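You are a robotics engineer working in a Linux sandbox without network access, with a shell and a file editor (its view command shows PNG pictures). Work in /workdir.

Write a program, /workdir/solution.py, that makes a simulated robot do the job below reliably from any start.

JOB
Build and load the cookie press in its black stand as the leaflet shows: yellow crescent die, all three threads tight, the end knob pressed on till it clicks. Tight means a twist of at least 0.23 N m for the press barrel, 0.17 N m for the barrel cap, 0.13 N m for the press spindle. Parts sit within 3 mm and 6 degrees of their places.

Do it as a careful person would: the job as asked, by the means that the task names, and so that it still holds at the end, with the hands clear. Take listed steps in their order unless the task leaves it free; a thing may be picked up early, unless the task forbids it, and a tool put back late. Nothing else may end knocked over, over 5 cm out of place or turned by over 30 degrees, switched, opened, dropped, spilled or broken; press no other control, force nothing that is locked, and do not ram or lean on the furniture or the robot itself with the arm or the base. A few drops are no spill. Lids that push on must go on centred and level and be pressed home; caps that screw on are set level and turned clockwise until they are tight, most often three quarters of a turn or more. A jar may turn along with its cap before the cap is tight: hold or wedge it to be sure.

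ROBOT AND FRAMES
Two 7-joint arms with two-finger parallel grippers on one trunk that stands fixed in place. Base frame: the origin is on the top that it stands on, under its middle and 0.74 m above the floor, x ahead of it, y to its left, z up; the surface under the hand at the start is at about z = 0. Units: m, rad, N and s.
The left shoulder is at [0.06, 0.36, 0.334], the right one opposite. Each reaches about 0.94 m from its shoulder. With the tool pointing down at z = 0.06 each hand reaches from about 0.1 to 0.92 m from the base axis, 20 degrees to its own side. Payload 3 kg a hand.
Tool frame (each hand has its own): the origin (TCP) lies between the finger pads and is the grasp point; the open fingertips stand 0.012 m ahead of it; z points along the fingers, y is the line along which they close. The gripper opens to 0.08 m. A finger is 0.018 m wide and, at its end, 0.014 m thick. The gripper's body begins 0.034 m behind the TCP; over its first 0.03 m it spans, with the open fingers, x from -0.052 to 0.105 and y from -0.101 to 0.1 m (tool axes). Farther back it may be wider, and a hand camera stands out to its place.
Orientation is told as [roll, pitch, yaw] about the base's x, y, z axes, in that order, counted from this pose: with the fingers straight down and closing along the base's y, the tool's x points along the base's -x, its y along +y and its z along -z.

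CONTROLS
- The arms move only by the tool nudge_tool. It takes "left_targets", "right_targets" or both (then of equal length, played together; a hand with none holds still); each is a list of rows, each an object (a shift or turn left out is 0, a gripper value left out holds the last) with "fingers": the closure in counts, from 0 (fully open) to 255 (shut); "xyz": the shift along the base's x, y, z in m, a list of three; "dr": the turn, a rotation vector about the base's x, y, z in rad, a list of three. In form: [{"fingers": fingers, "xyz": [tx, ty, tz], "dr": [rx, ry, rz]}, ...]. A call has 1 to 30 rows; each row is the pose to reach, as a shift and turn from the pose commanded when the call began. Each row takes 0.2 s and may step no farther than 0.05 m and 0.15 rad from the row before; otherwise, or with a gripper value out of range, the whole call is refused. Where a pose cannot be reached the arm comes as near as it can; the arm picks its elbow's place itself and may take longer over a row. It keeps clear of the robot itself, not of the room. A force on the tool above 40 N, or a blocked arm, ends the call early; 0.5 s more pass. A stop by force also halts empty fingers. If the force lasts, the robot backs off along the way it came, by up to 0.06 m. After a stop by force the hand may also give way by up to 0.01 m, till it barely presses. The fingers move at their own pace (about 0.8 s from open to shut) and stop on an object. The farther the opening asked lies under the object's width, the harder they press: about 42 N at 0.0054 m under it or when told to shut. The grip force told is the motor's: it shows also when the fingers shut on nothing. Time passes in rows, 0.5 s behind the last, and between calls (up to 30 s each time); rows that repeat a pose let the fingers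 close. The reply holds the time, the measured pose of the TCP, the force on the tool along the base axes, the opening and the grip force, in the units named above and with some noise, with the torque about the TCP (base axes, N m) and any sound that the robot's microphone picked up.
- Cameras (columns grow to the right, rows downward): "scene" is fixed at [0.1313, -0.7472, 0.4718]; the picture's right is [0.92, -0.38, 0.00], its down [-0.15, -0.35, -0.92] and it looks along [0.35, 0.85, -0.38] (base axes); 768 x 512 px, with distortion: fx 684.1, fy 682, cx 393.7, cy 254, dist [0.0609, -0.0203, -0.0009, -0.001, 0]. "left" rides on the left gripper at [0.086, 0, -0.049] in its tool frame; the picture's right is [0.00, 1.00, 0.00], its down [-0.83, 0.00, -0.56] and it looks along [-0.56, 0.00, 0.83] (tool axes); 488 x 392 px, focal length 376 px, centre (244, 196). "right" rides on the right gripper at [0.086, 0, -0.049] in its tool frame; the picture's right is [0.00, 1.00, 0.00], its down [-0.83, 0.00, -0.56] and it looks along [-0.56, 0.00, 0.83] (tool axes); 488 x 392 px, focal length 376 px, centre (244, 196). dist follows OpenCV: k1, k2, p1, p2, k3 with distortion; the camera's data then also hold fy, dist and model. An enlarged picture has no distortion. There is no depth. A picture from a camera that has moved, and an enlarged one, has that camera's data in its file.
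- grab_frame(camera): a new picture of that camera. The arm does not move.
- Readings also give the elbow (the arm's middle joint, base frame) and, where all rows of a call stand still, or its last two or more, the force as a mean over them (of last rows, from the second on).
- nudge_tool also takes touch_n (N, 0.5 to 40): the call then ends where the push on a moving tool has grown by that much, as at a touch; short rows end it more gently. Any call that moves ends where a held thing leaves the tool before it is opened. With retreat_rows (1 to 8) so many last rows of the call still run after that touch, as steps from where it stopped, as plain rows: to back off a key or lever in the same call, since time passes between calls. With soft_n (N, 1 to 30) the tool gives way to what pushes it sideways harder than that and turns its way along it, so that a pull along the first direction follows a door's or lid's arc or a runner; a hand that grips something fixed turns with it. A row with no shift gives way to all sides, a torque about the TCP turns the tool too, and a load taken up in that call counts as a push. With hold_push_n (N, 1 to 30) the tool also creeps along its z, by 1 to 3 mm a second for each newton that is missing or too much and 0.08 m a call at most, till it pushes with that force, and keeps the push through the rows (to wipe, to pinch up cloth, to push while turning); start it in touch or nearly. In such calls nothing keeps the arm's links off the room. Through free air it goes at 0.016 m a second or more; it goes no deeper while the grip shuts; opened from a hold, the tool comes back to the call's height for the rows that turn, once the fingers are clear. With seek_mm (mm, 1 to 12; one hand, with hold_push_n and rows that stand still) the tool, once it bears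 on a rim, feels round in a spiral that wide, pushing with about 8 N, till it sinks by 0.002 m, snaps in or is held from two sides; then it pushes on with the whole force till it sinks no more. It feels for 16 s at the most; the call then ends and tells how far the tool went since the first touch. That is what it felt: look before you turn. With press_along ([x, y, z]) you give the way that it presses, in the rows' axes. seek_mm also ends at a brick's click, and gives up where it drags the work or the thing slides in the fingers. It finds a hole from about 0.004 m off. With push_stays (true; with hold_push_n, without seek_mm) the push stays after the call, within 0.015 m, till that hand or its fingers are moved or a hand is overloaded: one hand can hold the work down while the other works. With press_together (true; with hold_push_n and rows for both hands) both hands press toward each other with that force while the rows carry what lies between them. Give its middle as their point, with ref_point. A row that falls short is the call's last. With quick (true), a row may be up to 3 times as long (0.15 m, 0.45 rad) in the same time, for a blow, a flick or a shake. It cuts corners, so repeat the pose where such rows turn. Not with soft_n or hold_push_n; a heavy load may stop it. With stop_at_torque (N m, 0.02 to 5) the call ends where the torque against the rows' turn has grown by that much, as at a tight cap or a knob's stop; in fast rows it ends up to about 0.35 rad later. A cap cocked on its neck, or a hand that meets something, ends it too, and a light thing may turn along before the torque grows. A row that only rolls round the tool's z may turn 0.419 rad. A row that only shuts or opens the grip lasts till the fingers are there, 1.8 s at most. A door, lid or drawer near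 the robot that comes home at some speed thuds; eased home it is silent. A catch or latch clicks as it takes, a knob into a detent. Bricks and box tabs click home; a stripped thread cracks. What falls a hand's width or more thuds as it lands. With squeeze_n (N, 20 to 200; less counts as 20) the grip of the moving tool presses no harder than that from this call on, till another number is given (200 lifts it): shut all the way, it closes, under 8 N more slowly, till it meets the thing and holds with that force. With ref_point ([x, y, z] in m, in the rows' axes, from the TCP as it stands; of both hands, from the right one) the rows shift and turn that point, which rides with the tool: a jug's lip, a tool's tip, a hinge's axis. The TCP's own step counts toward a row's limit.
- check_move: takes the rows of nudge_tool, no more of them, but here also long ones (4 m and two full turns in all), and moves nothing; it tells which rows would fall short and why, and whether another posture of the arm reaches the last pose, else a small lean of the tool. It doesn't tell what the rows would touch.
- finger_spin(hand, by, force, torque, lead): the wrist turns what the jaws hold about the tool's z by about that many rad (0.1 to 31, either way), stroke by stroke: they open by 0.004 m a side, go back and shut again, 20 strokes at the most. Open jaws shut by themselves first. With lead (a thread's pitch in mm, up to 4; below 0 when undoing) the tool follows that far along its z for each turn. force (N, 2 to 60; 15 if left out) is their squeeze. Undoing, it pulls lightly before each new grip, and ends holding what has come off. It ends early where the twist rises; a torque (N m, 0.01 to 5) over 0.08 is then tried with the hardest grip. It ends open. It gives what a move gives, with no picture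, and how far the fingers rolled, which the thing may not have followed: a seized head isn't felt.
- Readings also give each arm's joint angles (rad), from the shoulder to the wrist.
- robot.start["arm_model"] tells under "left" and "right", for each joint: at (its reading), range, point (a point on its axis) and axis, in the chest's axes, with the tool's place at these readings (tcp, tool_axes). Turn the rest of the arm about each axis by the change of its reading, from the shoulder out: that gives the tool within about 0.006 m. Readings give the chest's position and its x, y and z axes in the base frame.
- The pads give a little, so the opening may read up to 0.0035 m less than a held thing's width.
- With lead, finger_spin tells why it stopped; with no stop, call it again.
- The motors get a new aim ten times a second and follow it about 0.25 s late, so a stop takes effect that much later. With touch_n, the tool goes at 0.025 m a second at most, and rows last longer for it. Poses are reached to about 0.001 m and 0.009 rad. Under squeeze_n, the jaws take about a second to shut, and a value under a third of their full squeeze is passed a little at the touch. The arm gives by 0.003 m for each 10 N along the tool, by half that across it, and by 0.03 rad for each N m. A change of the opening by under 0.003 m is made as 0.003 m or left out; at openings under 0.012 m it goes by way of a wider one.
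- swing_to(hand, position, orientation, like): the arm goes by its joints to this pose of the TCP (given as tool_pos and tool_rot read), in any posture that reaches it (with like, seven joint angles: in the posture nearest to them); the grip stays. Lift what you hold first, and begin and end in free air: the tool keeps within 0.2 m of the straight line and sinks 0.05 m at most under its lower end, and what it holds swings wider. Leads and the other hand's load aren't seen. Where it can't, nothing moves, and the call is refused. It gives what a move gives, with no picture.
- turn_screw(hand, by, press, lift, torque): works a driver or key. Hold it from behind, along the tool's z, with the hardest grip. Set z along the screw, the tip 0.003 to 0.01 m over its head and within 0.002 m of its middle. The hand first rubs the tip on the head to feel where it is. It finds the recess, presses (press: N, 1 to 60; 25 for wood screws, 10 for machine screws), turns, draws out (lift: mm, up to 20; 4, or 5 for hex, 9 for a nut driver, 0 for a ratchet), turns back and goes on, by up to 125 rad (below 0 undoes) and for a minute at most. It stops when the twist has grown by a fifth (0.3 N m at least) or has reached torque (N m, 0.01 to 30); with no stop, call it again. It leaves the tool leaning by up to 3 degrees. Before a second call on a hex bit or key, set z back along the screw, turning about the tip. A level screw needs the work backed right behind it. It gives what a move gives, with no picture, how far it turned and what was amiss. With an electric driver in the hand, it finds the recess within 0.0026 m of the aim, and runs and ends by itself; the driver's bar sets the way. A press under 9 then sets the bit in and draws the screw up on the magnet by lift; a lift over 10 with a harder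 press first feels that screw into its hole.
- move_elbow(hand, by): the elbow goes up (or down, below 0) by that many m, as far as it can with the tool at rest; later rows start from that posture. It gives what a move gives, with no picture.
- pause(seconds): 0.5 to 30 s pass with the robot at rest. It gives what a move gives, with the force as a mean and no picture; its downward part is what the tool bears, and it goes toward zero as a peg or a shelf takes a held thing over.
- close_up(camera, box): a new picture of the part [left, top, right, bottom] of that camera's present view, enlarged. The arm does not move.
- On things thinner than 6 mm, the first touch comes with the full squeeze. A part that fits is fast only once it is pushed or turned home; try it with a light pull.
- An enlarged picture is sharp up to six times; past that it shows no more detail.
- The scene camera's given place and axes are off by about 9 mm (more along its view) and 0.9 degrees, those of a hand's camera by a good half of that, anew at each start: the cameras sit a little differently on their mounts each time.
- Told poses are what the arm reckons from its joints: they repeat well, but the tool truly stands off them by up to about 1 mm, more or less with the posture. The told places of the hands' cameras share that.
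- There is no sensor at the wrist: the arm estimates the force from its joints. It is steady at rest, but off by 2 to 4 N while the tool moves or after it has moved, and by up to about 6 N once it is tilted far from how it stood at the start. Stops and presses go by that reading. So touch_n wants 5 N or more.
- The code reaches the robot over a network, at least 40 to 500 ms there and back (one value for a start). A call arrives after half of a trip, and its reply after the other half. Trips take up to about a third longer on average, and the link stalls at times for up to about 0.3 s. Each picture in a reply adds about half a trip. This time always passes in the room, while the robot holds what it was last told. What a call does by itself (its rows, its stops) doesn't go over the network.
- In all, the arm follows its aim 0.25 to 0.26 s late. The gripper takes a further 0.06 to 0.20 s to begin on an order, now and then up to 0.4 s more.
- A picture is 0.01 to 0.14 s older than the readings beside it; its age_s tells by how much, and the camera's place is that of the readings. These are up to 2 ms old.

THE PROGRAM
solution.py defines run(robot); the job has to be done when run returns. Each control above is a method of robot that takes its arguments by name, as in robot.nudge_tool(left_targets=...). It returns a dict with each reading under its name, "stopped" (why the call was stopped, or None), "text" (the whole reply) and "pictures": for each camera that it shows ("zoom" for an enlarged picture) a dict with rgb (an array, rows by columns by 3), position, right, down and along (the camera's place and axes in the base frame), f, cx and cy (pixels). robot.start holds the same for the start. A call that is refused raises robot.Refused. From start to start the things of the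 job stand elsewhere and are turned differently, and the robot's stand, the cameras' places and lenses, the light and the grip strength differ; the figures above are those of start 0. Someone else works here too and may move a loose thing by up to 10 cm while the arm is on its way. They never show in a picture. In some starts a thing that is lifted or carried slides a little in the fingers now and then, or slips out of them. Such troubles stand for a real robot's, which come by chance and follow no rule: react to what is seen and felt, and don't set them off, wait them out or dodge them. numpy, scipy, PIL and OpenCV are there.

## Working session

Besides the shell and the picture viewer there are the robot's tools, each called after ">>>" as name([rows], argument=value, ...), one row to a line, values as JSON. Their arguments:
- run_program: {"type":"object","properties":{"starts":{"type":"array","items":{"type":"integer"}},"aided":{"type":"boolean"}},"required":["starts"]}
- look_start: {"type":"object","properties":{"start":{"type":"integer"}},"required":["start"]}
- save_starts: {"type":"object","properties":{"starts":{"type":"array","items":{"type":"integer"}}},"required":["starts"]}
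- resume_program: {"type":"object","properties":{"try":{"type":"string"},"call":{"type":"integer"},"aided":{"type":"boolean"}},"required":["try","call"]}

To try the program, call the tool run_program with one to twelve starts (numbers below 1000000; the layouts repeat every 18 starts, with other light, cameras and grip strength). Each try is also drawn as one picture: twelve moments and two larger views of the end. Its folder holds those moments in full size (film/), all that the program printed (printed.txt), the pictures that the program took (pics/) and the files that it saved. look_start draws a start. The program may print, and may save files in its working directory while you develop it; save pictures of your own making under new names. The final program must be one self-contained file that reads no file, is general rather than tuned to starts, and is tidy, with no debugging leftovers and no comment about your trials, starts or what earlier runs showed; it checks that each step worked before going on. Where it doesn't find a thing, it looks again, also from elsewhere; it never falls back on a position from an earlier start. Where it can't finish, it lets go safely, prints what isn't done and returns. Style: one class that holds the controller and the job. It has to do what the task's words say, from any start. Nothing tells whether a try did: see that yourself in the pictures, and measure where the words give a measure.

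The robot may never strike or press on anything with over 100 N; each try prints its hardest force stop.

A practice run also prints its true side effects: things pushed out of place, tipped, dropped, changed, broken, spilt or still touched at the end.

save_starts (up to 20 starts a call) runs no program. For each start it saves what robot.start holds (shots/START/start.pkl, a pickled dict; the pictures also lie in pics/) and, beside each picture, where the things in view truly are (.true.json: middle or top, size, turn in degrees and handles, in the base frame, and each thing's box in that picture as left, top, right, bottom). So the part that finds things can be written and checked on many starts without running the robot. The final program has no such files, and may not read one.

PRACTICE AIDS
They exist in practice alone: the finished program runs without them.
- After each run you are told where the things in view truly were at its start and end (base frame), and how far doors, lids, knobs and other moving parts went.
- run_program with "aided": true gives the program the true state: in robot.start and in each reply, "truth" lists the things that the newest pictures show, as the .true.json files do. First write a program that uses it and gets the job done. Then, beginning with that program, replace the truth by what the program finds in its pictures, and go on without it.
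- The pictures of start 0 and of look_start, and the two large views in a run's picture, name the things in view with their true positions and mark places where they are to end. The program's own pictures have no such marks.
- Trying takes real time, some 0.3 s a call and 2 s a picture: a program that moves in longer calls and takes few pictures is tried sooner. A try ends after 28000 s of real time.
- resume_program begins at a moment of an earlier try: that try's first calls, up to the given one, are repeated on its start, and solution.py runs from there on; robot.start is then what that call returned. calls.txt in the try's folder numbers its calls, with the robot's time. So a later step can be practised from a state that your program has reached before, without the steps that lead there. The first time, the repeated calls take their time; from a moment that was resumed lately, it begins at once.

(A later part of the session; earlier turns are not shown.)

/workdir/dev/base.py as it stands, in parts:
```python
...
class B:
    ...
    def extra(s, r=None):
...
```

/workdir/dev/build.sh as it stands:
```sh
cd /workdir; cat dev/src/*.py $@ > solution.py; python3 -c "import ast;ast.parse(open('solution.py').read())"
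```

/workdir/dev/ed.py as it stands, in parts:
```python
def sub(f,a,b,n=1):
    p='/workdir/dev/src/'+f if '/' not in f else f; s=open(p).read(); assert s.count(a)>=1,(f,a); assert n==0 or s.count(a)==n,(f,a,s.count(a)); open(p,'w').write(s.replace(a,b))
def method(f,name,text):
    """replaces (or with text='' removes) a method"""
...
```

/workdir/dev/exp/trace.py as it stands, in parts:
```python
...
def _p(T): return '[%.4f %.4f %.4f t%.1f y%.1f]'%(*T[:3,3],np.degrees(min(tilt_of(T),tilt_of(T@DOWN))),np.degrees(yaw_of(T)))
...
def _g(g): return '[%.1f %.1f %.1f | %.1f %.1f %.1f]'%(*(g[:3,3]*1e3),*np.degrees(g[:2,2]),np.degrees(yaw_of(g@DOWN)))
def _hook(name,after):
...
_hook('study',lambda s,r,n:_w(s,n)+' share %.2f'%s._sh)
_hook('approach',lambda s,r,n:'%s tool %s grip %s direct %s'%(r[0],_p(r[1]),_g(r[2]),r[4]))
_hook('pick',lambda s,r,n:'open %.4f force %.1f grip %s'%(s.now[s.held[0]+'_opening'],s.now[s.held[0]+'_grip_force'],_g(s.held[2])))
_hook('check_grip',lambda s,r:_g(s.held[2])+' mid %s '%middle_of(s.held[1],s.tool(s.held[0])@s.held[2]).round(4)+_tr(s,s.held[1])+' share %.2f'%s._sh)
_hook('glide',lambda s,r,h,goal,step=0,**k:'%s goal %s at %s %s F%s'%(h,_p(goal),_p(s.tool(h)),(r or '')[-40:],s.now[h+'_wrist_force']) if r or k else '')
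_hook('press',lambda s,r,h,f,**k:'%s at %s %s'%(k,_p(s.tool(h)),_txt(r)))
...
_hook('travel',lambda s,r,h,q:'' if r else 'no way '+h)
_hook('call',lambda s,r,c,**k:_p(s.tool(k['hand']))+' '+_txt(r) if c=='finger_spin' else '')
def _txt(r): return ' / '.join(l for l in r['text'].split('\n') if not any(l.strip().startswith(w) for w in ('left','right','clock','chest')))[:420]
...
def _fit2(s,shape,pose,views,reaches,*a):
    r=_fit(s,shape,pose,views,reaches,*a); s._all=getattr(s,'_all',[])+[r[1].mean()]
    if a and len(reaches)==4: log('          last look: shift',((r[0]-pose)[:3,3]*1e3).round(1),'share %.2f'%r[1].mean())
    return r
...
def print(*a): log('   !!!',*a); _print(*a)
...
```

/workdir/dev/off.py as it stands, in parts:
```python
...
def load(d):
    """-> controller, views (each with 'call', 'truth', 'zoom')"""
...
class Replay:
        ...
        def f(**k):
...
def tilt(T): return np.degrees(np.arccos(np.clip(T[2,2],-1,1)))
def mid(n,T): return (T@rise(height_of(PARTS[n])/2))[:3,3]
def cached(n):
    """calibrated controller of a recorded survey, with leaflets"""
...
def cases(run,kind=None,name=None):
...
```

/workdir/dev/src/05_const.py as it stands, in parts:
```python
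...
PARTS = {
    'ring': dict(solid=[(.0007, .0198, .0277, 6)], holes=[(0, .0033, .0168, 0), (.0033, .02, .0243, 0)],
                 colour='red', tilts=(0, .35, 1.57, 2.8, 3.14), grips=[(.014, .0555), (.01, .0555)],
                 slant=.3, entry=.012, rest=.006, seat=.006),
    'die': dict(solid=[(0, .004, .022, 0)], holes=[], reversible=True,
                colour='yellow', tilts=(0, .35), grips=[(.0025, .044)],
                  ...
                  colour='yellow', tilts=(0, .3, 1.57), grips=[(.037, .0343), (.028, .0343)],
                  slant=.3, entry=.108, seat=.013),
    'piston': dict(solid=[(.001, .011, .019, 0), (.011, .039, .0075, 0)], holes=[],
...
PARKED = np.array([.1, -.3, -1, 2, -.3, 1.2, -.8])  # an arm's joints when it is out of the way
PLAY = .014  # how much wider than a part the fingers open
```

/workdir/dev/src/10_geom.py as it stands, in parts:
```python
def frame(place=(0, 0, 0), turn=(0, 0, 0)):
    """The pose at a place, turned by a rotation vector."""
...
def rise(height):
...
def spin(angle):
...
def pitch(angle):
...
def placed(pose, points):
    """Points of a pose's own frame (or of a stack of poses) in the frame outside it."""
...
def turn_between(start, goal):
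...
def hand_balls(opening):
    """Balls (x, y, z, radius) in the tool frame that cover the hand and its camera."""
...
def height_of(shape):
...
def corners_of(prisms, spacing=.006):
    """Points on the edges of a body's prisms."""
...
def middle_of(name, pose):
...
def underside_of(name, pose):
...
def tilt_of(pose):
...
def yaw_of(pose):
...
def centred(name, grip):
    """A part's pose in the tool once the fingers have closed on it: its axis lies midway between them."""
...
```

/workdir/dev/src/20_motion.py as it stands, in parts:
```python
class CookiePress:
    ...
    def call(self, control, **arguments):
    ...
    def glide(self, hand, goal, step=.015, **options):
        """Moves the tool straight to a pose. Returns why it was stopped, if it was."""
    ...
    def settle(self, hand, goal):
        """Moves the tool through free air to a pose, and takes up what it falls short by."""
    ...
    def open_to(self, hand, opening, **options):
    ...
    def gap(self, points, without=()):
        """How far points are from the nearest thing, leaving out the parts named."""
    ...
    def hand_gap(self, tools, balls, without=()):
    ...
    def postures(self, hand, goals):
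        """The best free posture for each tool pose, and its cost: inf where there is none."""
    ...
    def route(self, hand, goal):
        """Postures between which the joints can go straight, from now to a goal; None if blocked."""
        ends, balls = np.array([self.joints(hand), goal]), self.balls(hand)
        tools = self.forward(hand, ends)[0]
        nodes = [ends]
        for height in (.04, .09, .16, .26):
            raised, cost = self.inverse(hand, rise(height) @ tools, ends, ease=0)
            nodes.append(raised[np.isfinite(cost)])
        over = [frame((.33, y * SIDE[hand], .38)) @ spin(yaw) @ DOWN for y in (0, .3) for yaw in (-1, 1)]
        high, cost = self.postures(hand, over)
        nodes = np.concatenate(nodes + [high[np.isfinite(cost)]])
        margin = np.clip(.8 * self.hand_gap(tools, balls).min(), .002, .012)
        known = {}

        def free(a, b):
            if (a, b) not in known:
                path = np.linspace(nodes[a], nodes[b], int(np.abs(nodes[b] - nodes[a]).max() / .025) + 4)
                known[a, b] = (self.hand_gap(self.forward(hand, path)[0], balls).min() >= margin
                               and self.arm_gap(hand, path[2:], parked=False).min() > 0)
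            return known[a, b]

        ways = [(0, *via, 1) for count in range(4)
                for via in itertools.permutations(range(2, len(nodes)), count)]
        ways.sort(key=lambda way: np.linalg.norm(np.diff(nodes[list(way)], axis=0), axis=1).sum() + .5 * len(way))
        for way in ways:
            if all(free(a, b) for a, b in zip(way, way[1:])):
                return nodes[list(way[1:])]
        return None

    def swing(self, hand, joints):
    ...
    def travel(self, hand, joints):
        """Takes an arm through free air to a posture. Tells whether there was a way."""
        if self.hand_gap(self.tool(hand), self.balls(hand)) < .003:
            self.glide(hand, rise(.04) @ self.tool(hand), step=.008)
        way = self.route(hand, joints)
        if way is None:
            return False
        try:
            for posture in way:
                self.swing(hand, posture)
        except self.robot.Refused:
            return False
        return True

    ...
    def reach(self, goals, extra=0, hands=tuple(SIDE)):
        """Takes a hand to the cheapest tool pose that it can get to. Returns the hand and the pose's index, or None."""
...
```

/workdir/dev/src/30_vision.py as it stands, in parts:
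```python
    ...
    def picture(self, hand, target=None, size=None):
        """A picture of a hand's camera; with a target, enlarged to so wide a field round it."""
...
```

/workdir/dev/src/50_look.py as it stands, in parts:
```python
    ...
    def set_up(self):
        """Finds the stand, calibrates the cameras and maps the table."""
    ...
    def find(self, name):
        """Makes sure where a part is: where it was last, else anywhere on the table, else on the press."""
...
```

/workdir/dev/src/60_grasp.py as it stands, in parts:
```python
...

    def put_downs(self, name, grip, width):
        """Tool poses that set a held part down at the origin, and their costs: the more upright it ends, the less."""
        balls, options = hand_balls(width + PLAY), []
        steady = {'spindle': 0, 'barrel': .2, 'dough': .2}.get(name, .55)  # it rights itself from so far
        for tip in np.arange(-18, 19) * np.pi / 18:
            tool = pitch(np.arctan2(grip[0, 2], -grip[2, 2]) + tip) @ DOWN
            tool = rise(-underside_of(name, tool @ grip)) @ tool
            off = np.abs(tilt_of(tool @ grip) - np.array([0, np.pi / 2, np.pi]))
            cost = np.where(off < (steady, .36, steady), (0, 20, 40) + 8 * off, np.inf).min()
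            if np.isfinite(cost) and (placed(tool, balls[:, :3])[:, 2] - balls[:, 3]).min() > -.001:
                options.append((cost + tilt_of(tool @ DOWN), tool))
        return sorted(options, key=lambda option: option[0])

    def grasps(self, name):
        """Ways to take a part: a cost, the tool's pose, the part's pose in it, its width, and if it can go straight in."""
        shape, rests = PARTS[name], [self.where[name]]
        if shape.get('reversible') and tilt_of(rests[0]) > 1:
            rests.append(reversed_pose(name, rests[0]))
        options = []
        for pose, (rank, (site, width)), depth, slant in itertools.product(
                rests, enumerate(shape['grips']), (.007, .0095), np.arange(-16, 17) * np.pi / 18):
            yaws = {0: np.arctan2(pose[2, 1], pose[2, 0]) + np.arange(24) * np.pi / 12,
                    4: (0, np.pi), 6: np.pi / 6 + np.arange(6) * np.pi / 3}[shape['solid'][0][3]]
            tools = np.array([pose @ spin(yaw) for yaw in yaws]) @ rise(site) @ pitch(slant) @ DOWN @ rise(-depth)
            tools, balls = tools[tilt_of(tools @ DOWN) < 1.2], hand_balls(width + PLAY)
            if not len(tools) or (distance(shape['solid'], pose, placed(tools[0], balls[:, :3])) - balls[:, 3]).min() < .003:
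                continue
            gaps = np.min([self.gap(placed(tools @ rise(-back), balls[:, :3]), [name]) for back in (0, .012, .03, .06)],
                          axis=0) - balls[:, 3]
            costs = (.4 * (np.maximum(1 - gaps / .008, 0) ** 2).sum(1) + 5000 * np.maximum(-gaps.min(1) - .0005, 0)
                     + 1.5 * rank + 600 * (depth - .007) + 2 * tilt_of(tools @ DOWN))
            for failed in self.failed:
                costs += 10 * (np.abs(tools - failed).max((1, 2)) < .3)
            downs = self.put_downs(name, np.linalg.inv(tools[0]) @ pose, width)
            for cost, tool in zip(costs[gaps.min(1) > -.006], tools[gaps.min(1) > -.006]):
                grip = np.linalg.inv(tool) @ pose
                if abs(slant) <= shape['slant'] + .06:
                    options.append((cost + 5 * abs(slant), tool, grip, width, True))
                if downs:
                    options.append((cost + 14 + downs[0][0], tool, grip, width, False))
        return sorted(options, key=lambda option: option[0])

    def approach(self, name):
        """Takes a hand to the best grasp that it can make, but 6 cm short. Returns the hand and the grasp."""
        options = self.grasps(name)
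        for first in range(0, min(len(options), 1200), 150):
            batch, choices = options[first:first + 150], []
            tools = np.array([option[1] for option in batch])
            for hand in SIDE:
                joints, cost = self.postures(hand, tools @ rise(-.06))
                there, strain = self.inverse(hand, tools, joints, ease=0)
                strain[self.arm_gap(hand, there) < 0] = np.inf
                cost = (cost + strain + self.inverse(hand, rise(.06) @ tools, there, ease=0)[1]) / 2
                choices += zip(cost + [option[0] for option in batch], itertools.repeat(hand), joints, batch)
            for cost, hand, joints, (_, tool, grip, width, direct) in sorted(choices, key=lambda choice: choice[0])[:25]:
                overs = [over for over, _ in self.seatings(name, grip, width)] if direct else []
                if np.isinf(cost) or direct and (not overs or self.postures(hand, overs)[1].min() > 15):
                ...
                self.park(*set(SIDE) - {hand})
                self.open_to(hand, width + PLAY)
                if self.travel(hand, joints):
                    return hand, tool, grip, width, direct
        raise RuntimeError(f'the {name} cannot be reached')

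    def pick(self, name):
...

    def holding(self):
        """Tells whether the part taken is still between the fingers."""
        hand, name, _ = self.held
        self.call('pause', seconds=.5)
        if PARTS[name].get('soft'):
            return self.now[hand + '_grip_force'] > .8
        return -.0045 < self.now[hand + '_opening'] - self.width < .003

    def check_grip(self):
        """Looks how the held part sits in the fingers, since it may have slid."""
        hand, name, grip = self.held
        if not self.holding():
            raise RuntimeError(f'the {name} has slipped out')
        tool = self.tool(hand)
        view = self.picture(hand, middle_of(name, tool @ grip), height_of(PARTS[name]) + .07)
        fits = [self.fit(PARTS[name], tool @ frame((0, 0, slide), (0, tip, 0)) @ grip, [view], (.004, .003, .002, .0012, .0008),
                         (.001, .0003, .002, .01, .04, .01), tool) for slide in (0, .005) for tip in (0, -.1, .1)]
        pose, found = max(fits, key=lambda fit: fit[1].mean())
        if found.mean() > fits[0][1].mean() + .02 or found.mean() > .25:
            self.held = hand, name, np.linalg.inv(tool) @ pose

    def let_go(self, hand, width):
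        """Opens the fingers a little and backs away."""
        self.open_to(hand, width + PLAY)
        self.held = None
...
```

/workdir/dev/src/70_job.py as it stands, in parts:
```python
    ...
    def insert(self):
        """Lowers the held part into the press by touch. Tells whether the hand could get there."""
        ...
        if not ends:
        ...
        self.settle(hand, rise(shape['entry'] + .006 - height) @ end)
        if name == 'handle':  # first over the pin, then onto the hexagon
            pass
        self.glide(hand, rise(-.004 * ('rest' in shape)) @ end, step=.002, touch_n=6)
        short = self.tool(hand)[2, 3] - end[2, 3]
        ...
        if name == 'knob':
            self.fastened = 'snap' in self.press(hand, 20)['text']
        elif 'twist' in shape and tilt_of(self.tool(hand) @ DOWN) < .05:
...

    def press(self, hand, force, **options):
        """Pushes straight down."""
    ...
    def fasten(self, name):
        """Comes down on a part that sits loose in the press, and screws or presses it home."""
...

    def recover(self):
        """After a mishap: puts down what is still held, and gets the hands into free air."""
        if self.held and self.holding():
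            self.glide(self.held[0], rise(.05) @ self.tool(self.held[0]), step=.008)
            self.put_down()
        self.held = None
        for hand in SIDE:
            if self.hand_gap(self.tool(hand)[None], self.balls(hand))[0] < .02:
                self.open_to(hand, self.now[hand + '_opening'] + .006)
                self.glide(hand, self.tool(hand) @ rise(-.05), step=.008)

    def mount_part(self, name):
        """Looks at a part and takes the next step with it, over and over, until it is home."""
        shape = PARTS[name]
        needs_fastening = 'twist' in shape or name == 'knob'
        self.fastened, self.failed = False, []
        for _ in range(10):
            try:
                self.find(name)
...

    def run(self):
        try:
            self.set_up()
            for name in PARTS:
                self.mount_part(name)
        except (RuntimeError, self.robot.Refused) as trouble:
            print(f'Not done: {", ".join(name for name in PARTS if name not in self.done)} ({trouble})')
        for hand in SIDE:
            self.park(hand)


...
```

```bash
cd /workdir; cat > /tmp/e.py <<'E'
import sys; sys.path.insert(0,'/workdir/dev')
from ed import *
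G='60_grasp.py'
sub(G,"""            for failed in self.failed:
""","""            if shape.get('soft'):  # held off its middle, it would swing in the light grip
                costs += 800 * abs(site - height_of(shape) / 2) * np.sin(tilt_of(pose))
            for failed in self.failed:
""")
sub(G,'''"""Takes a hand to the best grasp that it can make, but 6 cm short. Returns the hand and the grasp."""''','''"""Takes a hand to the best grasp that it can make, but 6 cm short. Returns the hand and the grasp, or None."""''')
sub(G,"""                self.open_to(hand, width + PLAY)
                if self.travel""","""                if abs(self.now[hand + '_opening'] - width - PLAY) > .002:
                    self.open_to(hand, width + PLAY)
                if self.travel""")
sub(G,"""        raise RuntimeError(f'the {name} cannot be reached')
""","""        return None
""")
method(G,'pick','''
    def last_look(self, hand, name):
        """Corrects a part's pose from just above it, and makes sure that nobody has moved it."""
        shape, pose = PARTS[name], self.where[name]
        middle = middle_of(name, pose)
        pose, found = self.fit(shape, pose, [self.picture(hand, middle, .14)], (.004, .003, .002, .0012),
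                               (.002, .002, .0004, .01, .01, .02), frame(middle))
        if found.mean() < (.22 if shape.get('clear') else .35):
            raise RuntimeError(f'the {name} is no longer where it was')
        self.where[name] = pose

    def pick(self, name, hand, tool, grip, width):
        """Makes a grasp and lifts the part."""
        self.failed.append(tool)
        for back in (.05, .025):
            self.settle(hand, tool @ rise(-back))
            self.last_look(hand, name)
            tool = self.where[name] @ np.linalg.inv(grip)
        self.glide(hand, tool, step=.005, touch_n=7)
        if np.linalg.norm((self.tool(hand) - tool)[:3, 3]) > .003:
            raise RuntimeError(f'the fingers did not get round the {name}')
        if PARTS[name].get('soft'):
            self.pinch(hand, width)
        else:
            self.open_to(hand, 0, squeeze_n=40 if name == 'knob' else 30)
        tool, pose = self.tool(hand), self.where[name]
        self.held, self.width = (hand, name, centred(name, np.linalg.inv(tool) @ pose)), width
        if not self.holding():
            self.let_go(hand, width)
            raise RuntimeError(f'the fingers missed the {name}')
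        del self.where[name]
        self.failed.pop()
        ways = [[rise(far) @ tool for far in (.015, .03, .06)], [tool @ rise(-far) for far in (.015, .03, .06)]]
        up, back = (self.hand_gap(np.array(way), self.balls(hand)).min() for way in ways)
        self.glide(hand, ways[bool(up < min(back, 0) and tilt_of(pose) > 1)][-1], step=.008)
        if not self.holding() or np.linalg.norm((self.tool(hand) - tool)[:3, 3]) < .03:
            raise RuntimeError(f'the {name} did not come up with the hand')
''')
method(G,'grip','''
    def pinch(self, hand, width):
        """Takes soft dough lightly.

        Jaws that come to rest on a thing short of the opening asked squeeze it hard. So they first stop
        just clear of the dough, and are then asked for less than their smallest step of 3 mm.
        """
        for _ in range(6):
            self.open_to(hand, width)
            opening = self.now[hand + '_opening']
            if abs(opening - width) < .0008:
                self.open_to(hand, opening - .0022)
                if self.squeeze(hand) > .9:
                    return
                if self.now[hand + '_opening'] < width - .0015:
                    width -= .001
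            self.open_to(hand, width + PLAY)

    def squeeze(self, hand):
        return np.mean([self.call('pause', seconds=.5)[hand + '_grip_force'] for _ in range(3)])
''')
method(G,'holding','''
    def holding(self):
        """Tells whether the part taken is still between the fingers."""
        hand, name, _ = self.held
        if PARTS[name].get('soft'):
            return self.squeeze(hand) > .3
        return -.0045 < self.call('pause', seconds=.5)[hand + '_opening'] - self.width < .003
''')
method(G,'check_grip','''
    def check_grip(self):
        """Looks how the held part sits in the fingers, since it may have slid down or swung."""
        hand, name, grip = self.held
        if not self.holding():
            raise RuntimeError(f'the {name} has slipped out')
        shape, tool = PARTS[name], self.tool(hand)
        view = self.picture(hand, middle_of(name, tool @ grip), height_of(shape) + .07)
        dent = np.diag([1, self.now[hand + '_opening'] / self.width if shape.get('soft') else 1, 1, 1])
        fits = [self.fit(shape, rise(-slide) @ tool @ pitch(tip) @ dent @ grip, [view], (.004, .003, .002, .0012, .0008),
                         (.001, .0003, .001, .003, .04, .003), tool) for slide in (0, .005) for tip in (0, -.1, .1)]
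        scores = [found.mean() - .05 * bool(index) for index, (_, found) in enumerate(fits)]
        if max(scores) > .25:
            pose = np.linalg.inv(tool @ dent) @ fits[np.argmax(scores)][0]
            self.held = hand, name, frame(pose[:3, 3], turn_between(np.eye(4), pose))
''')
method(G,'put_down','''
    def free_spots(self):
        """A few spots to put a part on, handy and with room round them, and their costs."""
        spots = np.array(self.spots)
        around = [(.06 * np.cos(yaw), .06 * np.sin(yaw), .02) for yaw in np.arange(8) * np.pi / 4]
        taken = np.any([self.gap(spots + (0, 0, height)) < height - .003 for height in (.02, .05)], axis=0)
        away = np.hypot(*(spots - self.stand[:3, 3])[:, :2].T)
        cost = (10 * away + 4 * np.abs(spots[:, 0] - .3) + 100 * (taken | (away < .13))
                - 200 * np.minimum(self.gap(spots[:, None] + around).min(1), .02))
        chosen = []
        for index in np.argsort(cost):
            if len(chosen) < 6 and all(np.linalg.norm(spots[index] - spots[other]) > .05 for other in chosen):
                chosen.append(index)
        return spots[chosen], cost[chosen]

    def put_down(self):
        """Sets the held part on a free spot, as nearly upright as the hand can."""
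        hand, name, grip = self.held
        spots, costs = (np.repeat(column, 12, 0) for column in self.free_spots())
        balls = hand_balls(self.width + PLAY)
        for _, tool in self.put_downs(name, grip, self.width)[:5]:
            under = frame(-middle_of(name, tool @ grip) * (1, 1, 0)) @ tool
            goals = np.array([frame(spot) @ spin(turn * np.pi / 6) @ under for turn, spot in enumerate(spots)])
            blocked = np.minimum(self.hand_gap(goals, balls) + .002, self.hand_gap(goals @ rise(-.05), balls) - .01) < 0
            choice = self.reach(rise(.04) @ goals, costs + np.where(blocked, np.inf, self.postures(hand, goals)[1]), [hand])
            if choice:
                break
        else:
            raise RuntimeError(f'there is no room to put the {name} down')
        self.check_grip()
        goal, level, grip = goals[choice[1]], spots[choice[1], 2], self.held[2]
        goal = rise(level - underside_of(name, goal @ grip)) @ goal
        self.settle(hand, rise(.014) @ goal)
        self.glide(hand, rise(-.001 if PARTS[name].get('soft') else -.006) @ goal, step=.002, touch_n=5)
        pose = self.tool(hand) @ grip
        self.where[name] = rise(level - underside_of(name, pose)) @ pose
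        self.let_go(hand, self.width)

    def shove(self, name):
        """Pushes a part that the fingers cannot get round to where it has more room."""
        pose = self.where[name]
        middle, body = middle_of(name, pose), placed(pose, corners_of(PARTS[name]['solid'], .003))
        starts, ends, costs = [], [], []
        for yaw, turn, dip in itertools.product(np.arange(16) * np.pi / 8, np.arange(4) * np.pi / 2, (.005, .009)):
            ahead, aside, height = ((body - middle * (1, 1, 0)) @ spin(yaw)[:3, :3]).T
            lane = np.abs(aside) < .01
            start, end = (frame((*middle[:2], 0), (0, 0, yaw)) @ frame((along, 0, height[lane].max() + .012 - dip))
                          @ spin(turn) @ DOWN for along in ahead[lane].min() + np.array([-.022, .018]))
            if self.hand_gap(np.array([start, (start + end) / 2, end]), hand_balls(0), [name]).min() > .001:
                moved = body[body[:, 2] > body[:, 2].min() + .002] + spin(yaw)[:3, 0] * .03
                starts.append(start)
                ends.append(end)
                costs.append(-1000 * np.minimum(self.gap(moved, [name]) - moved[:, 2], 0).mean() - 300 * dip)
        choice = starts and self.reach(rise(.05) @ starts, costs + np.random.default_rng(len(self.failed)).random(len(costs)))
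        if not choice:
            raise RuntimeError(f'the {name} cannot be reached')
        hand, index = choice
        self.open_to(hand, 0)
        self.failed.append(starts[index])
        if not self.glide(hand, starts[index], step=.005, touch_n=7):
            self.glide(hand, ends[index], step=.003, touch_n=7)
            self.where[name] = frame((ends[index] - starts[index])[:3, 3] * .7) @ pose
        self.glide(hand, rise(.05) @ self.tool(hand), step=.008)
''')
J='70_job.py'
sub(J,"""        if name == 'handle':  # first over the pin, then onto the hexagon
            pass
""","")
sub(J,"self.press(hand, 20)['text']","self.press(hand, 28)['text']")
method(J,'recover','''
    def recover(self):
        """After a mishap: puts down what is still held, and gets the hands into free air."""
        if self.held and self.holding():
            self.glide(self.held[0], rise(.05) @ self.tool(self.held[0]), step=.008)
            self.put_down()
        self.held = None
        for hand in SIDE:
            if self.hand_gap(self.tool(hand), self.balls(hand)) < .02:
                self.glide(hand, self.tool(hand) @ rise(-.05), step=.008)
''')
method(J,'mount_part','''
    def advance(self, name):
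        """Takes the next step with a part whose pose is known. Tells whether it is home instead."""
        shape, pose = PARTS[name], self.where[name]
        needs_fastening = 'twist' in shape or name == 'knob'
        aside = np.hypot(*(middle_of(name, pose) - self.stand[:3, 3])[:2])
        above = pose[2, 3] - shape['seat']
        if aside < shape.get('play', .003) and abs(above) < .003 and tilt_of(pose) < .12 and self.fastened >= needs_fastening:
            return True
        if needs_fastening and aside < .008 and tilt_of(pose) < .15 and -.003 < above < shape['rest'] - shape['seat'] + .003:
            self.fasten(name)
            return False
        self.fastened = False
        grasp = len(self.failed) % 4 < 3 and self.approach(name)
        if grasp:
            *grasp, direct = grasp
            self.pick(name, *grasp)
            if not (direct and self.insert()):
                self.put_down()
        else:
            self.shove(name)
        return False

    def mount_part(self, name):
        """Looks at a part and takes the next step with it, over and over, until it is home."""
        self.fastened, self.failed = False, []
        for _ in range(12):
            try:
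                if self.held:
                    self.recover()
                if not self.find(name):
                    raise LookupError(f'the {name} was not found')
                if self.advance(name):
                    return self.done.append(name)
            except (RuntimeError, self.robot.Refused) as trouble:
                print(f'Trying again: {trouble}')
        raise LookupError(f'the {name} could not be fitted')
''')
method(J,'recover','''
    def recover(self):
        """After a mishap: puts down what is still held."""
        if self.holding():
            self.glide(self.held[0], rise(.05) @ self.tool(self.held[0]), step=.008)
            self.put_down()
        self.held = None

    def clear_away(self):
        """Lowers and lets go of whatever is still held, and takes both arms aside."""
        if self.held and self.holding():
            hand = self.held[0]
            self.glide(hand, rise(.01 - self.tool(hand)[2, 3]) @ self.tool(hand), touch_n=6)
            self.let_go(hand, self.width)
        self.held = None
        for hand in SIDE:
            self.travel(hand, PARKED)
''')
method(J,'run','''
    def run(self):
        try:
            self.set_up()
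            for name in PARTS:
                self.mount_part(name)
        except (RuntimeError, LookupError, self.robot.Refused) as trouble:
            print(f'Not done: {", ".join(name for name in PARTS if name not in self.done)} ({trouble})')
        self.clear_away()
''')
sub('05_const.py',"slant=.3, entry=.108, seat=.013)","slant=.3, entry=.108, seat=.013, play=.005)")
sub('20_motion.py',"""        if self.hand_gap(self.tool(hand), self.balls(hand)) < .003:
            self.glide(hand, rise(.04) @ self.tool(hand), step=.008)
""","""        if self.hand_gap(self.tool(hand), self.balls(hand)) < .006:  # back out first
            self.glide(hand, self.tool(hand) @ rise(-.04), step=.008)
""")
T='/workdir/dev/exp/trace.py'
sub(T,"lambda s,r,n:'%s tool %s grip %s direct %s'%(r[0],_p(r[1]),_g(r[2]),r[4]))","lambda s,r,n:'%s tool %s grip %s direct %s'%(r[0],_p(r[1]),_g(r[2]),r[4]) if r else 'none')")
sub(T,"_hook('pick',lambda s,r,n:","_hook('shove',lambda s,r,n:'done')\n_hook('pick',lambda s,r,*a:")
sub(T,"if r or k else '')","if r or k.get('touch_n',7)!=7 else '')")
sub(T,"(r or '')[-40:]","('touch' if 'as was asked' in r else r[20:90]) if r else ''")
sub(T,"""    if a and len(reaches)==4: log(""","""    if a and len(reaches)==4 and (np.abs((r[0]-pose)[:3,3]).max()>.0012 or r[1].mean()<.45): log(""")
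sub(T,"_hook('call',lambda s,r,c,**k:_p(s.tool(k['hand']))+' '+_txt(r) if c=='finger_spin' else '')","_hook('call',lambda s,r,c,**k:_p(s.tool(k['hand']))+' '+_txt(r) if c=='finger_spin' else _txt(r) if 'heard' in r['text'] else '')")
E
python3 /tmp/e.py; cat > /tmp/v.py <<'E'
import sys; sys.path.insert(0,'/workdir/dev')
from off import *
for run in sys.argv[1:]:
    for c in cases(run,'grip'):
        s=c['s']; n=c['name']; v=c['views'][0]; s.held=c['before']; s.holding=lambda:True; s.picture=lambda *a:v
        sh=[]; fit=s.fit; s.fit=lambda *a:(sh.append(fit(*a)),sh[-1])[1]
        s.check_grip(); T=v['tool']@s.held[2]; T0=v['tool']@c['before'][2]; t=c['truth']
        print(run,c['call'],n,'prior err',((mid(n,T0)-t['centre'])*1e3).round(1),'now',((mid(n,T)-t['centre'])*1e3).round(1),'tilt %.1f %.1f true %s'%(tilt(T0),tilt(T),t['tilt']),np.round([f.mean() for _,f in sh],2))
E
python3 /tmp/v.py 018_start0 018_start2 018_start7
```

```text
018_start0 76 ring prior err [-0.6  0.  -0.1] now [-0.4  0.1 -0.1] tilt 0.0 0.2 true 1 [0.59 0.38 0.46 0.32 0.3  0.31]
018_start0 123 die prior err [-1.6 -0.1 -0.2] now [-1.5 -0.1 -0.4] tilt 0.4 0.6 true 0 [0.87 0.65 0.57 0.77 0.54 0.69]
018_start0 200 barrel prior err [-0.   3.   5.3] now [-0.1  0.5  0.6] tilt 10.0 4.0 true 4 [0.19 0.19 0.31 0.48 0.36 0.56]
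018_start0 273 barrel prior err [ 1.1  0.3 -0.2] now [ 0.6  0.3 -4.9] tilt 0.2 0.5 true 0 [0.31 0.33 0.29 0.38 0.28 0.29]
018_start2 83 ring prior err [-0.2  0.2 -0.9] now [ 0.1  0.3 -0.9] tilt 0.2 0.2 true 1 [0.56 0.36 0.47 0.29 0.26 0.27]
018_start2 177 die prior err [-0.4 -0.5  0. ] now [-0.6 -0.6  0.2] tilt 0.2 0.3 true 1 [0.86 0.63 0.62 0.61 0.39 0.46]
018_start2 219 barrel prior err [0.1 0.2 0.2] now [0.2 0.1 0.3] tilt 0.2 0.3 true 1 [0.32 0.3  0.26 0.24 0.16 0.23]
018_start2 259 barrel prior err [-0.8  0.4 -0.7] now [-0.8  0.2 -0.7] tilt 0.3 0.5 true 0 [0.38 0.2  0.21 0.3  0.26 0.24]
018_start2 299 dough prior err [ 0.   0.2 -1.2] now [-0.1  0.2 -1. ] tilt 0.3 0.3 true 0 [0.51 0.13 0.33 0.2  0.23 0.3 ]
018_start2 344 piston prior err [-0.3  0.4 -1. ] now [-0.4  0.2 -1.2] tilt 0.5 0.3 true 0 [0.63 0.42 0.39 0.27 0.36 0.23]
018_start2 392 cap prior err [-0.2  0.1 -0.9] now [ 0.   0.2 -1.1] tilt 0.1 0.1 true 0 [0.73 0.43 0.56 0.29 0.29 0.36]
018_start2 441 spindle prior err [-1.1 -0.1 -0.5] now [-0.5  0.4 -0.5] tilt 0.2 1.2 true 0 [0.74 0.61 0.49 0.57 0.52 0.45]
018_start2 486 handle prior err [-0.3  0.5 -1.2] now [-0.2  0.7 -1.1] tilt 0.2 0.3 true 0 [0.63 0.5  0.48 0.34 0.31 0.41]
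018_start2 528 knob prior err [-1.1 -0.1 -1.9] now [-0.7 -0.2 -1.5] tilt 0.6 0.5 true 1 [0.46 0.49 0.38 0.37 0.37 0.38]
018_start7 91 ring prior err [ 0.3 -0.  -1. ] now [ 0.1  0.2 -0.9] tilt 0.1 0.0 true 0 [0.56 0.48 0.48 0.32 0.34 0.43]
018_start7 132 die prior err [-0.4 -0.1 -0.5] now [-0.3 -0.  -0.4] tilt 0.4 0.4 true 1 [0.88 0.69 0.66 0.63 0.34 0.47]
018_start7 193 barrel prior err [-1.1 -0.4 -0.1] now [-1.2 -0.1 -0.1] tilt 0.2 0.4 true 0 [0.41 0.31 0.26 0.32 0.3  0.27]
018_start7 234 dough prior err [ 1.2 -1.2 -0.6] now [ 1.2 -1.1 -0.6] tilt 9.9 10.0 true 174 [0.84 0.87 0.81 0.06 0.05 0.06]
018_start7 270 dough prior err [-0.4  0.2 -0.9] now [-0.5  0.1 -0.6] tilt 0.2 0.2 true 180 [0.62 0.3  0.26 0.27 0.23 0.25]
018_start7 375 piston prior err [-0.2 -0.  -0.7] now [-0.4 -0.1 -0.7] tilt 0.2 0.1 true 0 [0.67 0.38 0.27 0.43 0.44 0.33]
018_start7 415 cap prior err [ 0.  -0.3 -0.9] now [ 0.3 -0.2 -0.7] tilt 0.4 0.4 true 0 [0.76 0.43 0.59 0.26 0.28 0.25]
018_start7 457 spindle prior err [ 0.3 -0.3 -0.9] now [ 0.8 -0.  -1. ] tilt 0.1 0.7 true 0 [0.78 0.6  0.52 0.62 0.57 0.45]
018_start7 500 handle prior err [ 0.3 -0.5  0.5] now [ 0.1  0.1 -0.4] tilt 0.3 0.1 true 1 [0.62 0.5  0.43 0.39 0.37 0.43]
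018_start7 542 knob prior err [ 0.1 -0.3 -0.9] now [ 0.1 -0.2 -0.9] tilt 0.0 0.0 true 0 [0.66 0.64 0.63 0.38 0.38 0.33]
```

```bash
cd /workdir; cat > /tmp/e.py <<'E'
import sys; sys.path.insert(0,'/workdir/dev')
from ed import *
G='60_grasp.py'
sub(G,"found.mean() - .05 * bool(index)","found.mean() - .1 * bool(index)")
sub(G,"""            for failed in self.failed:
                costs += 10 * (np.abs(tools - failed).max((1, 2)) < .3)
""","")
sub(G,"+ 2 * tilt_of(tools @ DOWN))","+ 2 * tilt_of(tools @ DOWN) + self.distrust(tools))")
sub(G,"costs + np.random.default_rng(len(self.failed)).random(len(costs)))","costs + self.distrust(np.array(starts)))")
sub(G,"    def grasps(self",'''    def distrust(self, tools):
        """A cost for tool poses that are like those that went wrong before."""
        return sum(10 * (np.abs(tools - failed).max((1, 2)) < .3) for failed in self.failed)

    def grasps(self''')
E
python3 /tmp/e.py; bash dev/build.sh dev/exp/log.py dev/exp/trace.py dev/exp/cases.py; cat > /tmp/p.py <<'E'
import sys; sys.path.insert(0,'/workdir/dev')
from off import *
s=cached(10); s.__dict__.update(pickle.load(open('/tmp/map_10.pkl','rb')))
for n in ('ring','die','barrel','dough','piston','cap','spindle'): s.where.pop(n)
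print(s.where['handle'],mid('handle',s.where['handle']),s.fixtures[-1][1][:3,3])
def reach(goals,extra,hands=None):
    for i in np.argsort(extra)[:8]: print(i,round(extra[i],2),goals[i][:3,3],np.degrees(yaw_of(goals[i]@DOWN)).round(),np.degrees(np.arctan2(*(mid('handle',s.where['handle'])-goals[i][:3,3])[1::-1])).round())
    print(len(goals)); raise SystemExit
s.reach=reach; s.shove('handle')
E
python3 /tmp/p.py
```

```text
[[-0.0443 -0.8839  0.4655  0.302 ]
 [ 0.999  -0.039   0.021  -0.2935]
 [-0.0004  0.466   0.8848  0.0064]
 [ 0.      0.      0.      1.    ]] [ 0.3053 -0.2934  0.0126] [ 0.2526 -0.2677  0.008 ]Traceback (most recent call last):
  File "/tmp/p.py", line 9, in <module>
    s.reach=reach; s.shove('handle')
                   ~~~~~~~^^^^^^^^^^
  File "/tmp/sol_5115.py", line 1159, in shove
    choice = starts and self.reach(rise(.05) @ starts, costs + self.distrust(np.array(starts)))
                                                       ~~~~~~^~~~~~~~~~~~~~~~~~~~~~~~~~~~~~~~~
TypeError: can only concatenate list (not "int") to list
```

```bash
cd /workdir; sed -i 's/costs + self.distrust(np.array(starts)))/np.array(costs) + self.distrust(np.array(starts)))/' dev/src/60_grasp.py; bash dev/build.sh dev/exp/log.py dev/exp/trace.py dev/exp/cases.py; python3 /tmp/p.py
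```

```text
[[-0.0443 -0.8839  0.4655  0.302 ]
 [ 0.999  -0.039   0.021  -0.2935]
 [-0.0004  0.466   0.8848  0.0064]
 [ 0.      0.      0.      1.    ]] [ 0.3053 -0.2934  0.0126] [ 0.2526 -0.2677  0.008 ]
1 -2.7 [ 0.2677 -0.2934  0.0784] 90.0 0.0
3 -2.7 [ 0.2677 -0.2934  0.0784] -90.0 0.0
7 -2.7 [ 0.2705 -0.3078  0.0784] 112.0 23.0
5 -2.7 [ 0.2705 -0.3078  0.0784] 23.0 23.0
11 -2.7 [ 0.2705 -0.3078  0.0784] -68.0 23.0
9 -2.7 [ 0.2705 -0.3078  0.0784] -158.0 23.0
13 -2.7 [ 0.2766 -0.3221  0.0784] 45.0 45.0
15 -2.7 [ 0.2766 -0.3221  0.0784] 135.0 45.0
90
```

>>> run_program(starts=[10,1,5,11], aided=true)

```text
start 10: the program ran to its end; ended at 1671 s after 814 calls; force stops 0; side effects: none; picture: runs/023_start10/film.png
truly, at the start (base frame, m): nose ring middle [0.293, 0.18, 0.018], turned -179.0 degrees; crescent die middle [0.179, 0.214, 0.018], turned -85.0 degrees; dough log middle [0.238, 0.277, 0.034], turned 112.0 degrees; press piston middle [0.245, -0.217, 0.028], turned 119.0 degrees; cross handle middle [0.305, -0.293, 0.012], turned 92.0 degrees; press barrel middle [0.303, 0.402, 0.025], turned 65.0 degrees; barrel cap middle [0.271, -0.075, 0.023], turned 110.0 degrees; press spindle middle [0.252, -0.268, 0.063], turned -87.0 degrees; end knob middle [0.073, -0.161, 0.01], turned 88.0 degrees; cookie press leaflet middle [0.454, 0.02, 0.133], turned -95.0 degrees; die board middle [0.224, 0.218, 0.008], turned -85.0 degrees; thumb nut middle [0.36, 0.42, 0.008], turned -90.0 degrees; flower die middle [0.187, 0.129, 0.018], turned -85.0 degrees; star die middle [0.172, 0.298, 0.018], turned -85.0 degrees; upper bearing block middle [0.294, 0.457, 0.019], turned -94.0 degrees; middle bearing block middle [0.225,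 0.455, 0.021], turned -90.0 degrees
truly, at the end (base frame, m): nose ring middle [0.23, 0.03, 0.016], turned 150.0 degrees; dough log middle [0.231, 0.03, 0.039], turned 174.0 degrees; cross handle middle [0.23, 0.03, 0.198], turned -38.0 degrees; press barrel middle [0.23, 0.03, 0.06], turned -84.0 degrees; barrel cap middle [0.23, 0.03, 0.112], turned 107.0 degrees; press spindle middle [0.23, 0.03, 0.16], turned -150.0 degrees; end knob middle [0.073, -0.161, 0.01], turned 88.0 degrees; dough roller leaflet middle [0.534, 0.72, 0.133], turned -90.0 degrees; bridge bar middle [0.367, 0.72, 0.006], turned -90.0 degrees
Trying again: the ring did not come up with the hand
Trying again: the right hand did not get to its place: it fell short
Trying again: the piston did not come up with the hand
Trying again: the fingers did not get round the handle
Trying again: the fingers did not get round the handle
Trying again: the fingers did not get round the handle
Trying again: the fingers did not get round the handle
Trying again: the fingers did not get round the handle
Trying again: the fingers did not get round the handle
Not done: knob (the knob was not found)

start 1: the program ran to its end; ended at 921 s after 614 calls; force stops 0; side effects: roller nut1 tipped; roller plate1 was pushed out of place; roller top1 was pushed out of place; roller nut1 was pushed out of place; pressed on wally+ with the arm or base; picture: runs/023_start1/film.png
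truly, at the start (base frame, m): nose ring middle [0.37, 0.082, 0.018], turned -31.0 degrees; crescent die middle [0.245, 0.173, 0.018], turned -92.0 degrees; dough log middle [0.343, 0.176, 0.034], turned -114.0 degrees; press piston middle [0.222, -0.125, 0.025], turned 129.0 degrees; cross handle middle [0.266, -0.263, 0.015], turned -151.0 degrees; press barrel middle [0.38, 0.365, 0.025], turned -135.0 degrees; barrel cap middle [0.38, -0.113, 0.023], turned -38.0 degrees; press spindle middle [0.36, -0.31, 0.063], turned -90.0 degrees; end knob middle [0.453, -0.227, 0.009], turned -61.0 degrees; cookie press leaflet middle [0.582, -0.031, 0.133], turned -96.0 degrees; spindle board middle [0.32, -0.225, 0.019], turned -90.0 degrees; thumb nut middle [0.46, 0.37, 0.008], turned -90.0 degrees; die board middle [0.29, 0.172, 0.008], turned -92.0 degrees; flower die middle [0.242, 0.088, 0.018], turned -92.0 degrees; upper bearing block middle [0.393, 0.405, 0.019], turned -90.0 degrees; star die middle [0.248, 0.258, 0.018], turned -92.0 degrees
truly, at the end (base frame, m): nose ring middle [0.33, -0.02, 0.016], turned -30.0 degrees; crescent die middle [0.331, -0.019, 0.011], turned -94.0 degrees; dough log middle [0.343, 0.176, 0.034], turned -114.0 degrees; press piston middle [0.222, -0.125, 0.025], turned 129.0 degrees; cross handle middle [0.266, -0.263, 0.015], turned -151.0 degrees; press barrel middle [0.307, 0.506, 0.025], turned -88.0 degrees; barrel cap middle [0.38, -0.113, 0.023], turned -38.0 degrees; press spindle middle [0.36, -0.31, 0.063], turned -90.0 degrees; end knob middle [0.453, -0.227, 0.009], turned -61.0 degrees
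Trying again: the fingers did not get round the barrel
Trying again: the fingers did not get round the barrel
Trying again: the fingers did not get round the barrel
Trying again: the left arm was stopped on its way: stopped (left hand): the held thing left the tool; the commanded pose is now the measured one
Trying again: there is no room to put the barrel down
Trying again: there is no room to put the barrel down
Trying again: there is no room to put the barrel down
Trying again: there is no room to put the barrel down
Trying again: there is no room to put the barrel down
Trying again: there is no room to put the barrel down
Trying again: there is no room to put the barrel down
Not done: barrel, dough, piston, cap, spindle, handle, knob (the barrel could not be fitted)

start 5: the program ran to its end; ended at 572 s after 298 calls; force stops 0; side effects: none; picture: runs/023_start5/film.png
truly, at the start (base frame, m): nose ring middle [0.407, 0.252, 0.018], turned 94.0 degrees; crescent die middle [0.273, 0.298, 0.018], turned -88.0 degrees; dough log middle [0.335, 0.321, 0.034], turned -92.0 degrees; press piston middle [0.404, -0.034, 0.028], turned 12.0 degrees; cross handle middle [0.245, -0.171, 0.015], turned 146.0 degrees; press barrel middle [0.532, 0.319, 0.025], turned 155.0 degrees; barrel cap middle [0.274, -0.266, 0.02], turned -123.0 degrees; press spindle middle [0.36, -0.21, 0.063], turned -90.0 degrees; end knob middle [0.369, 0.014, 0.009], turned 150.0 degrees; cookie press leaflet middle [0.601, 0.072, 0.133], turned -82.0 degrees; thumb nut middle [0.46, 0.47, 0.008], turned -90.0 degrees; upper bearing block middle [0.393, 0.505, 0.019], turned -90.0 degrees; die board middle [0.318, 0.3, 0.008], turned -88.0 degrees; spindle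 board middle [0.32, -0.125, 0.019], turned -90.0 degrees; star die middle [0.269, 0.383, 0.018], turned -88.0 degrees; middle bearing block middle [0.325, 0.505, 0.021], turned -90.0 degrees
truly, at the end (base frame, m): nose ring middle [0.307, -0.046, 0.036], turned 161.0 degrees; crescent die middle [0.271, 0.301, 0.018], turned -87.0 degrees; dough log middle [0.333, 0.324, 0.034], turned -92.0 degrees; press piston middle [0.404, -0.034, 0.028], turned 12.0 degrees; cross handle middle [0.245, -0.171, 0.015], turned 146.0 degrees; press barrel middle [0.532, 0.319, 0.025], turned 155.0 degrees; barrel cap middle [0.274, -0.266, 0.02], turned -123.0 degrees; press spindle middle [0.36, -0.21, 0.063], turned -90.0 degrees; end knob middle [0.369, 0.014, 0.009], turned 150.0 degrees; bridge bar middle [0.467, 0.77, 0.006], turned -90.0 degrees
Not done: ring, die, barrel, dough, piston, cap, spindle, handle, knob (the ring was not found)

start 11: the program ran to its end; ended at 1565 s after 768 calls; force stops 0; side effects: none; picture: runs/023_start11/film.png
truly, at the start (base frame, m): nose ring middle [0.295, 0.121, 0.015], turned 173.0 degrees; crescent die middle [0.208, 0.255, 0.018], turned -86.0 degrees; dough log middle [0.393, 0.219, 0.017], turned 95.0 degrees; press piston middle [0.238, -0.052, 0.028], turned -177.0 degrees; cross handle middle [0.23, -0.219, 0.015], turned -54.0 degrees; press barrel middle [0.387, 0.387, 0.025], turned 23.0 degrees; barrel cap middle [0.35, -0.111, 0.023], turned 115.0 degrees; press spindle middle [0.31, -0.26, 0.063], turned -90.0 degrees; end knob middle [0.236, -0.335, 0.009], turned -119.0 degrees; cookie press leaflet middle [0.56, 0.023, 0.133], turned -95.0 degrees
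truly, at the end (base frame, m): nose ring middle [0.28, 0.031, 0.016], turned 150.0 degrees; dough log middle [0.282, 0.033, 0.039], turned -23.0 degrees; cross handle middle [0.28, 0.031, 0.198], turned -52.0 degrees; press barrel middle [0.28, 0.031, 0.06], turned 116.0 degrees; barrel cap middle [0.28, 0.031, 0.111], turned 165.0 degrees; press spindle middle [0.28, 0.031, 0.16], turned -120.0 degrees; end knob middle [0.28, 0.031, 0.214], turned 47.0 degrees; dough roller leaflet middle [0.584, 0.72, 0.133], turned -90.0 degrees
Trying again: the knob is no longer where it was
Trying again: the knob is no longer where it was
```

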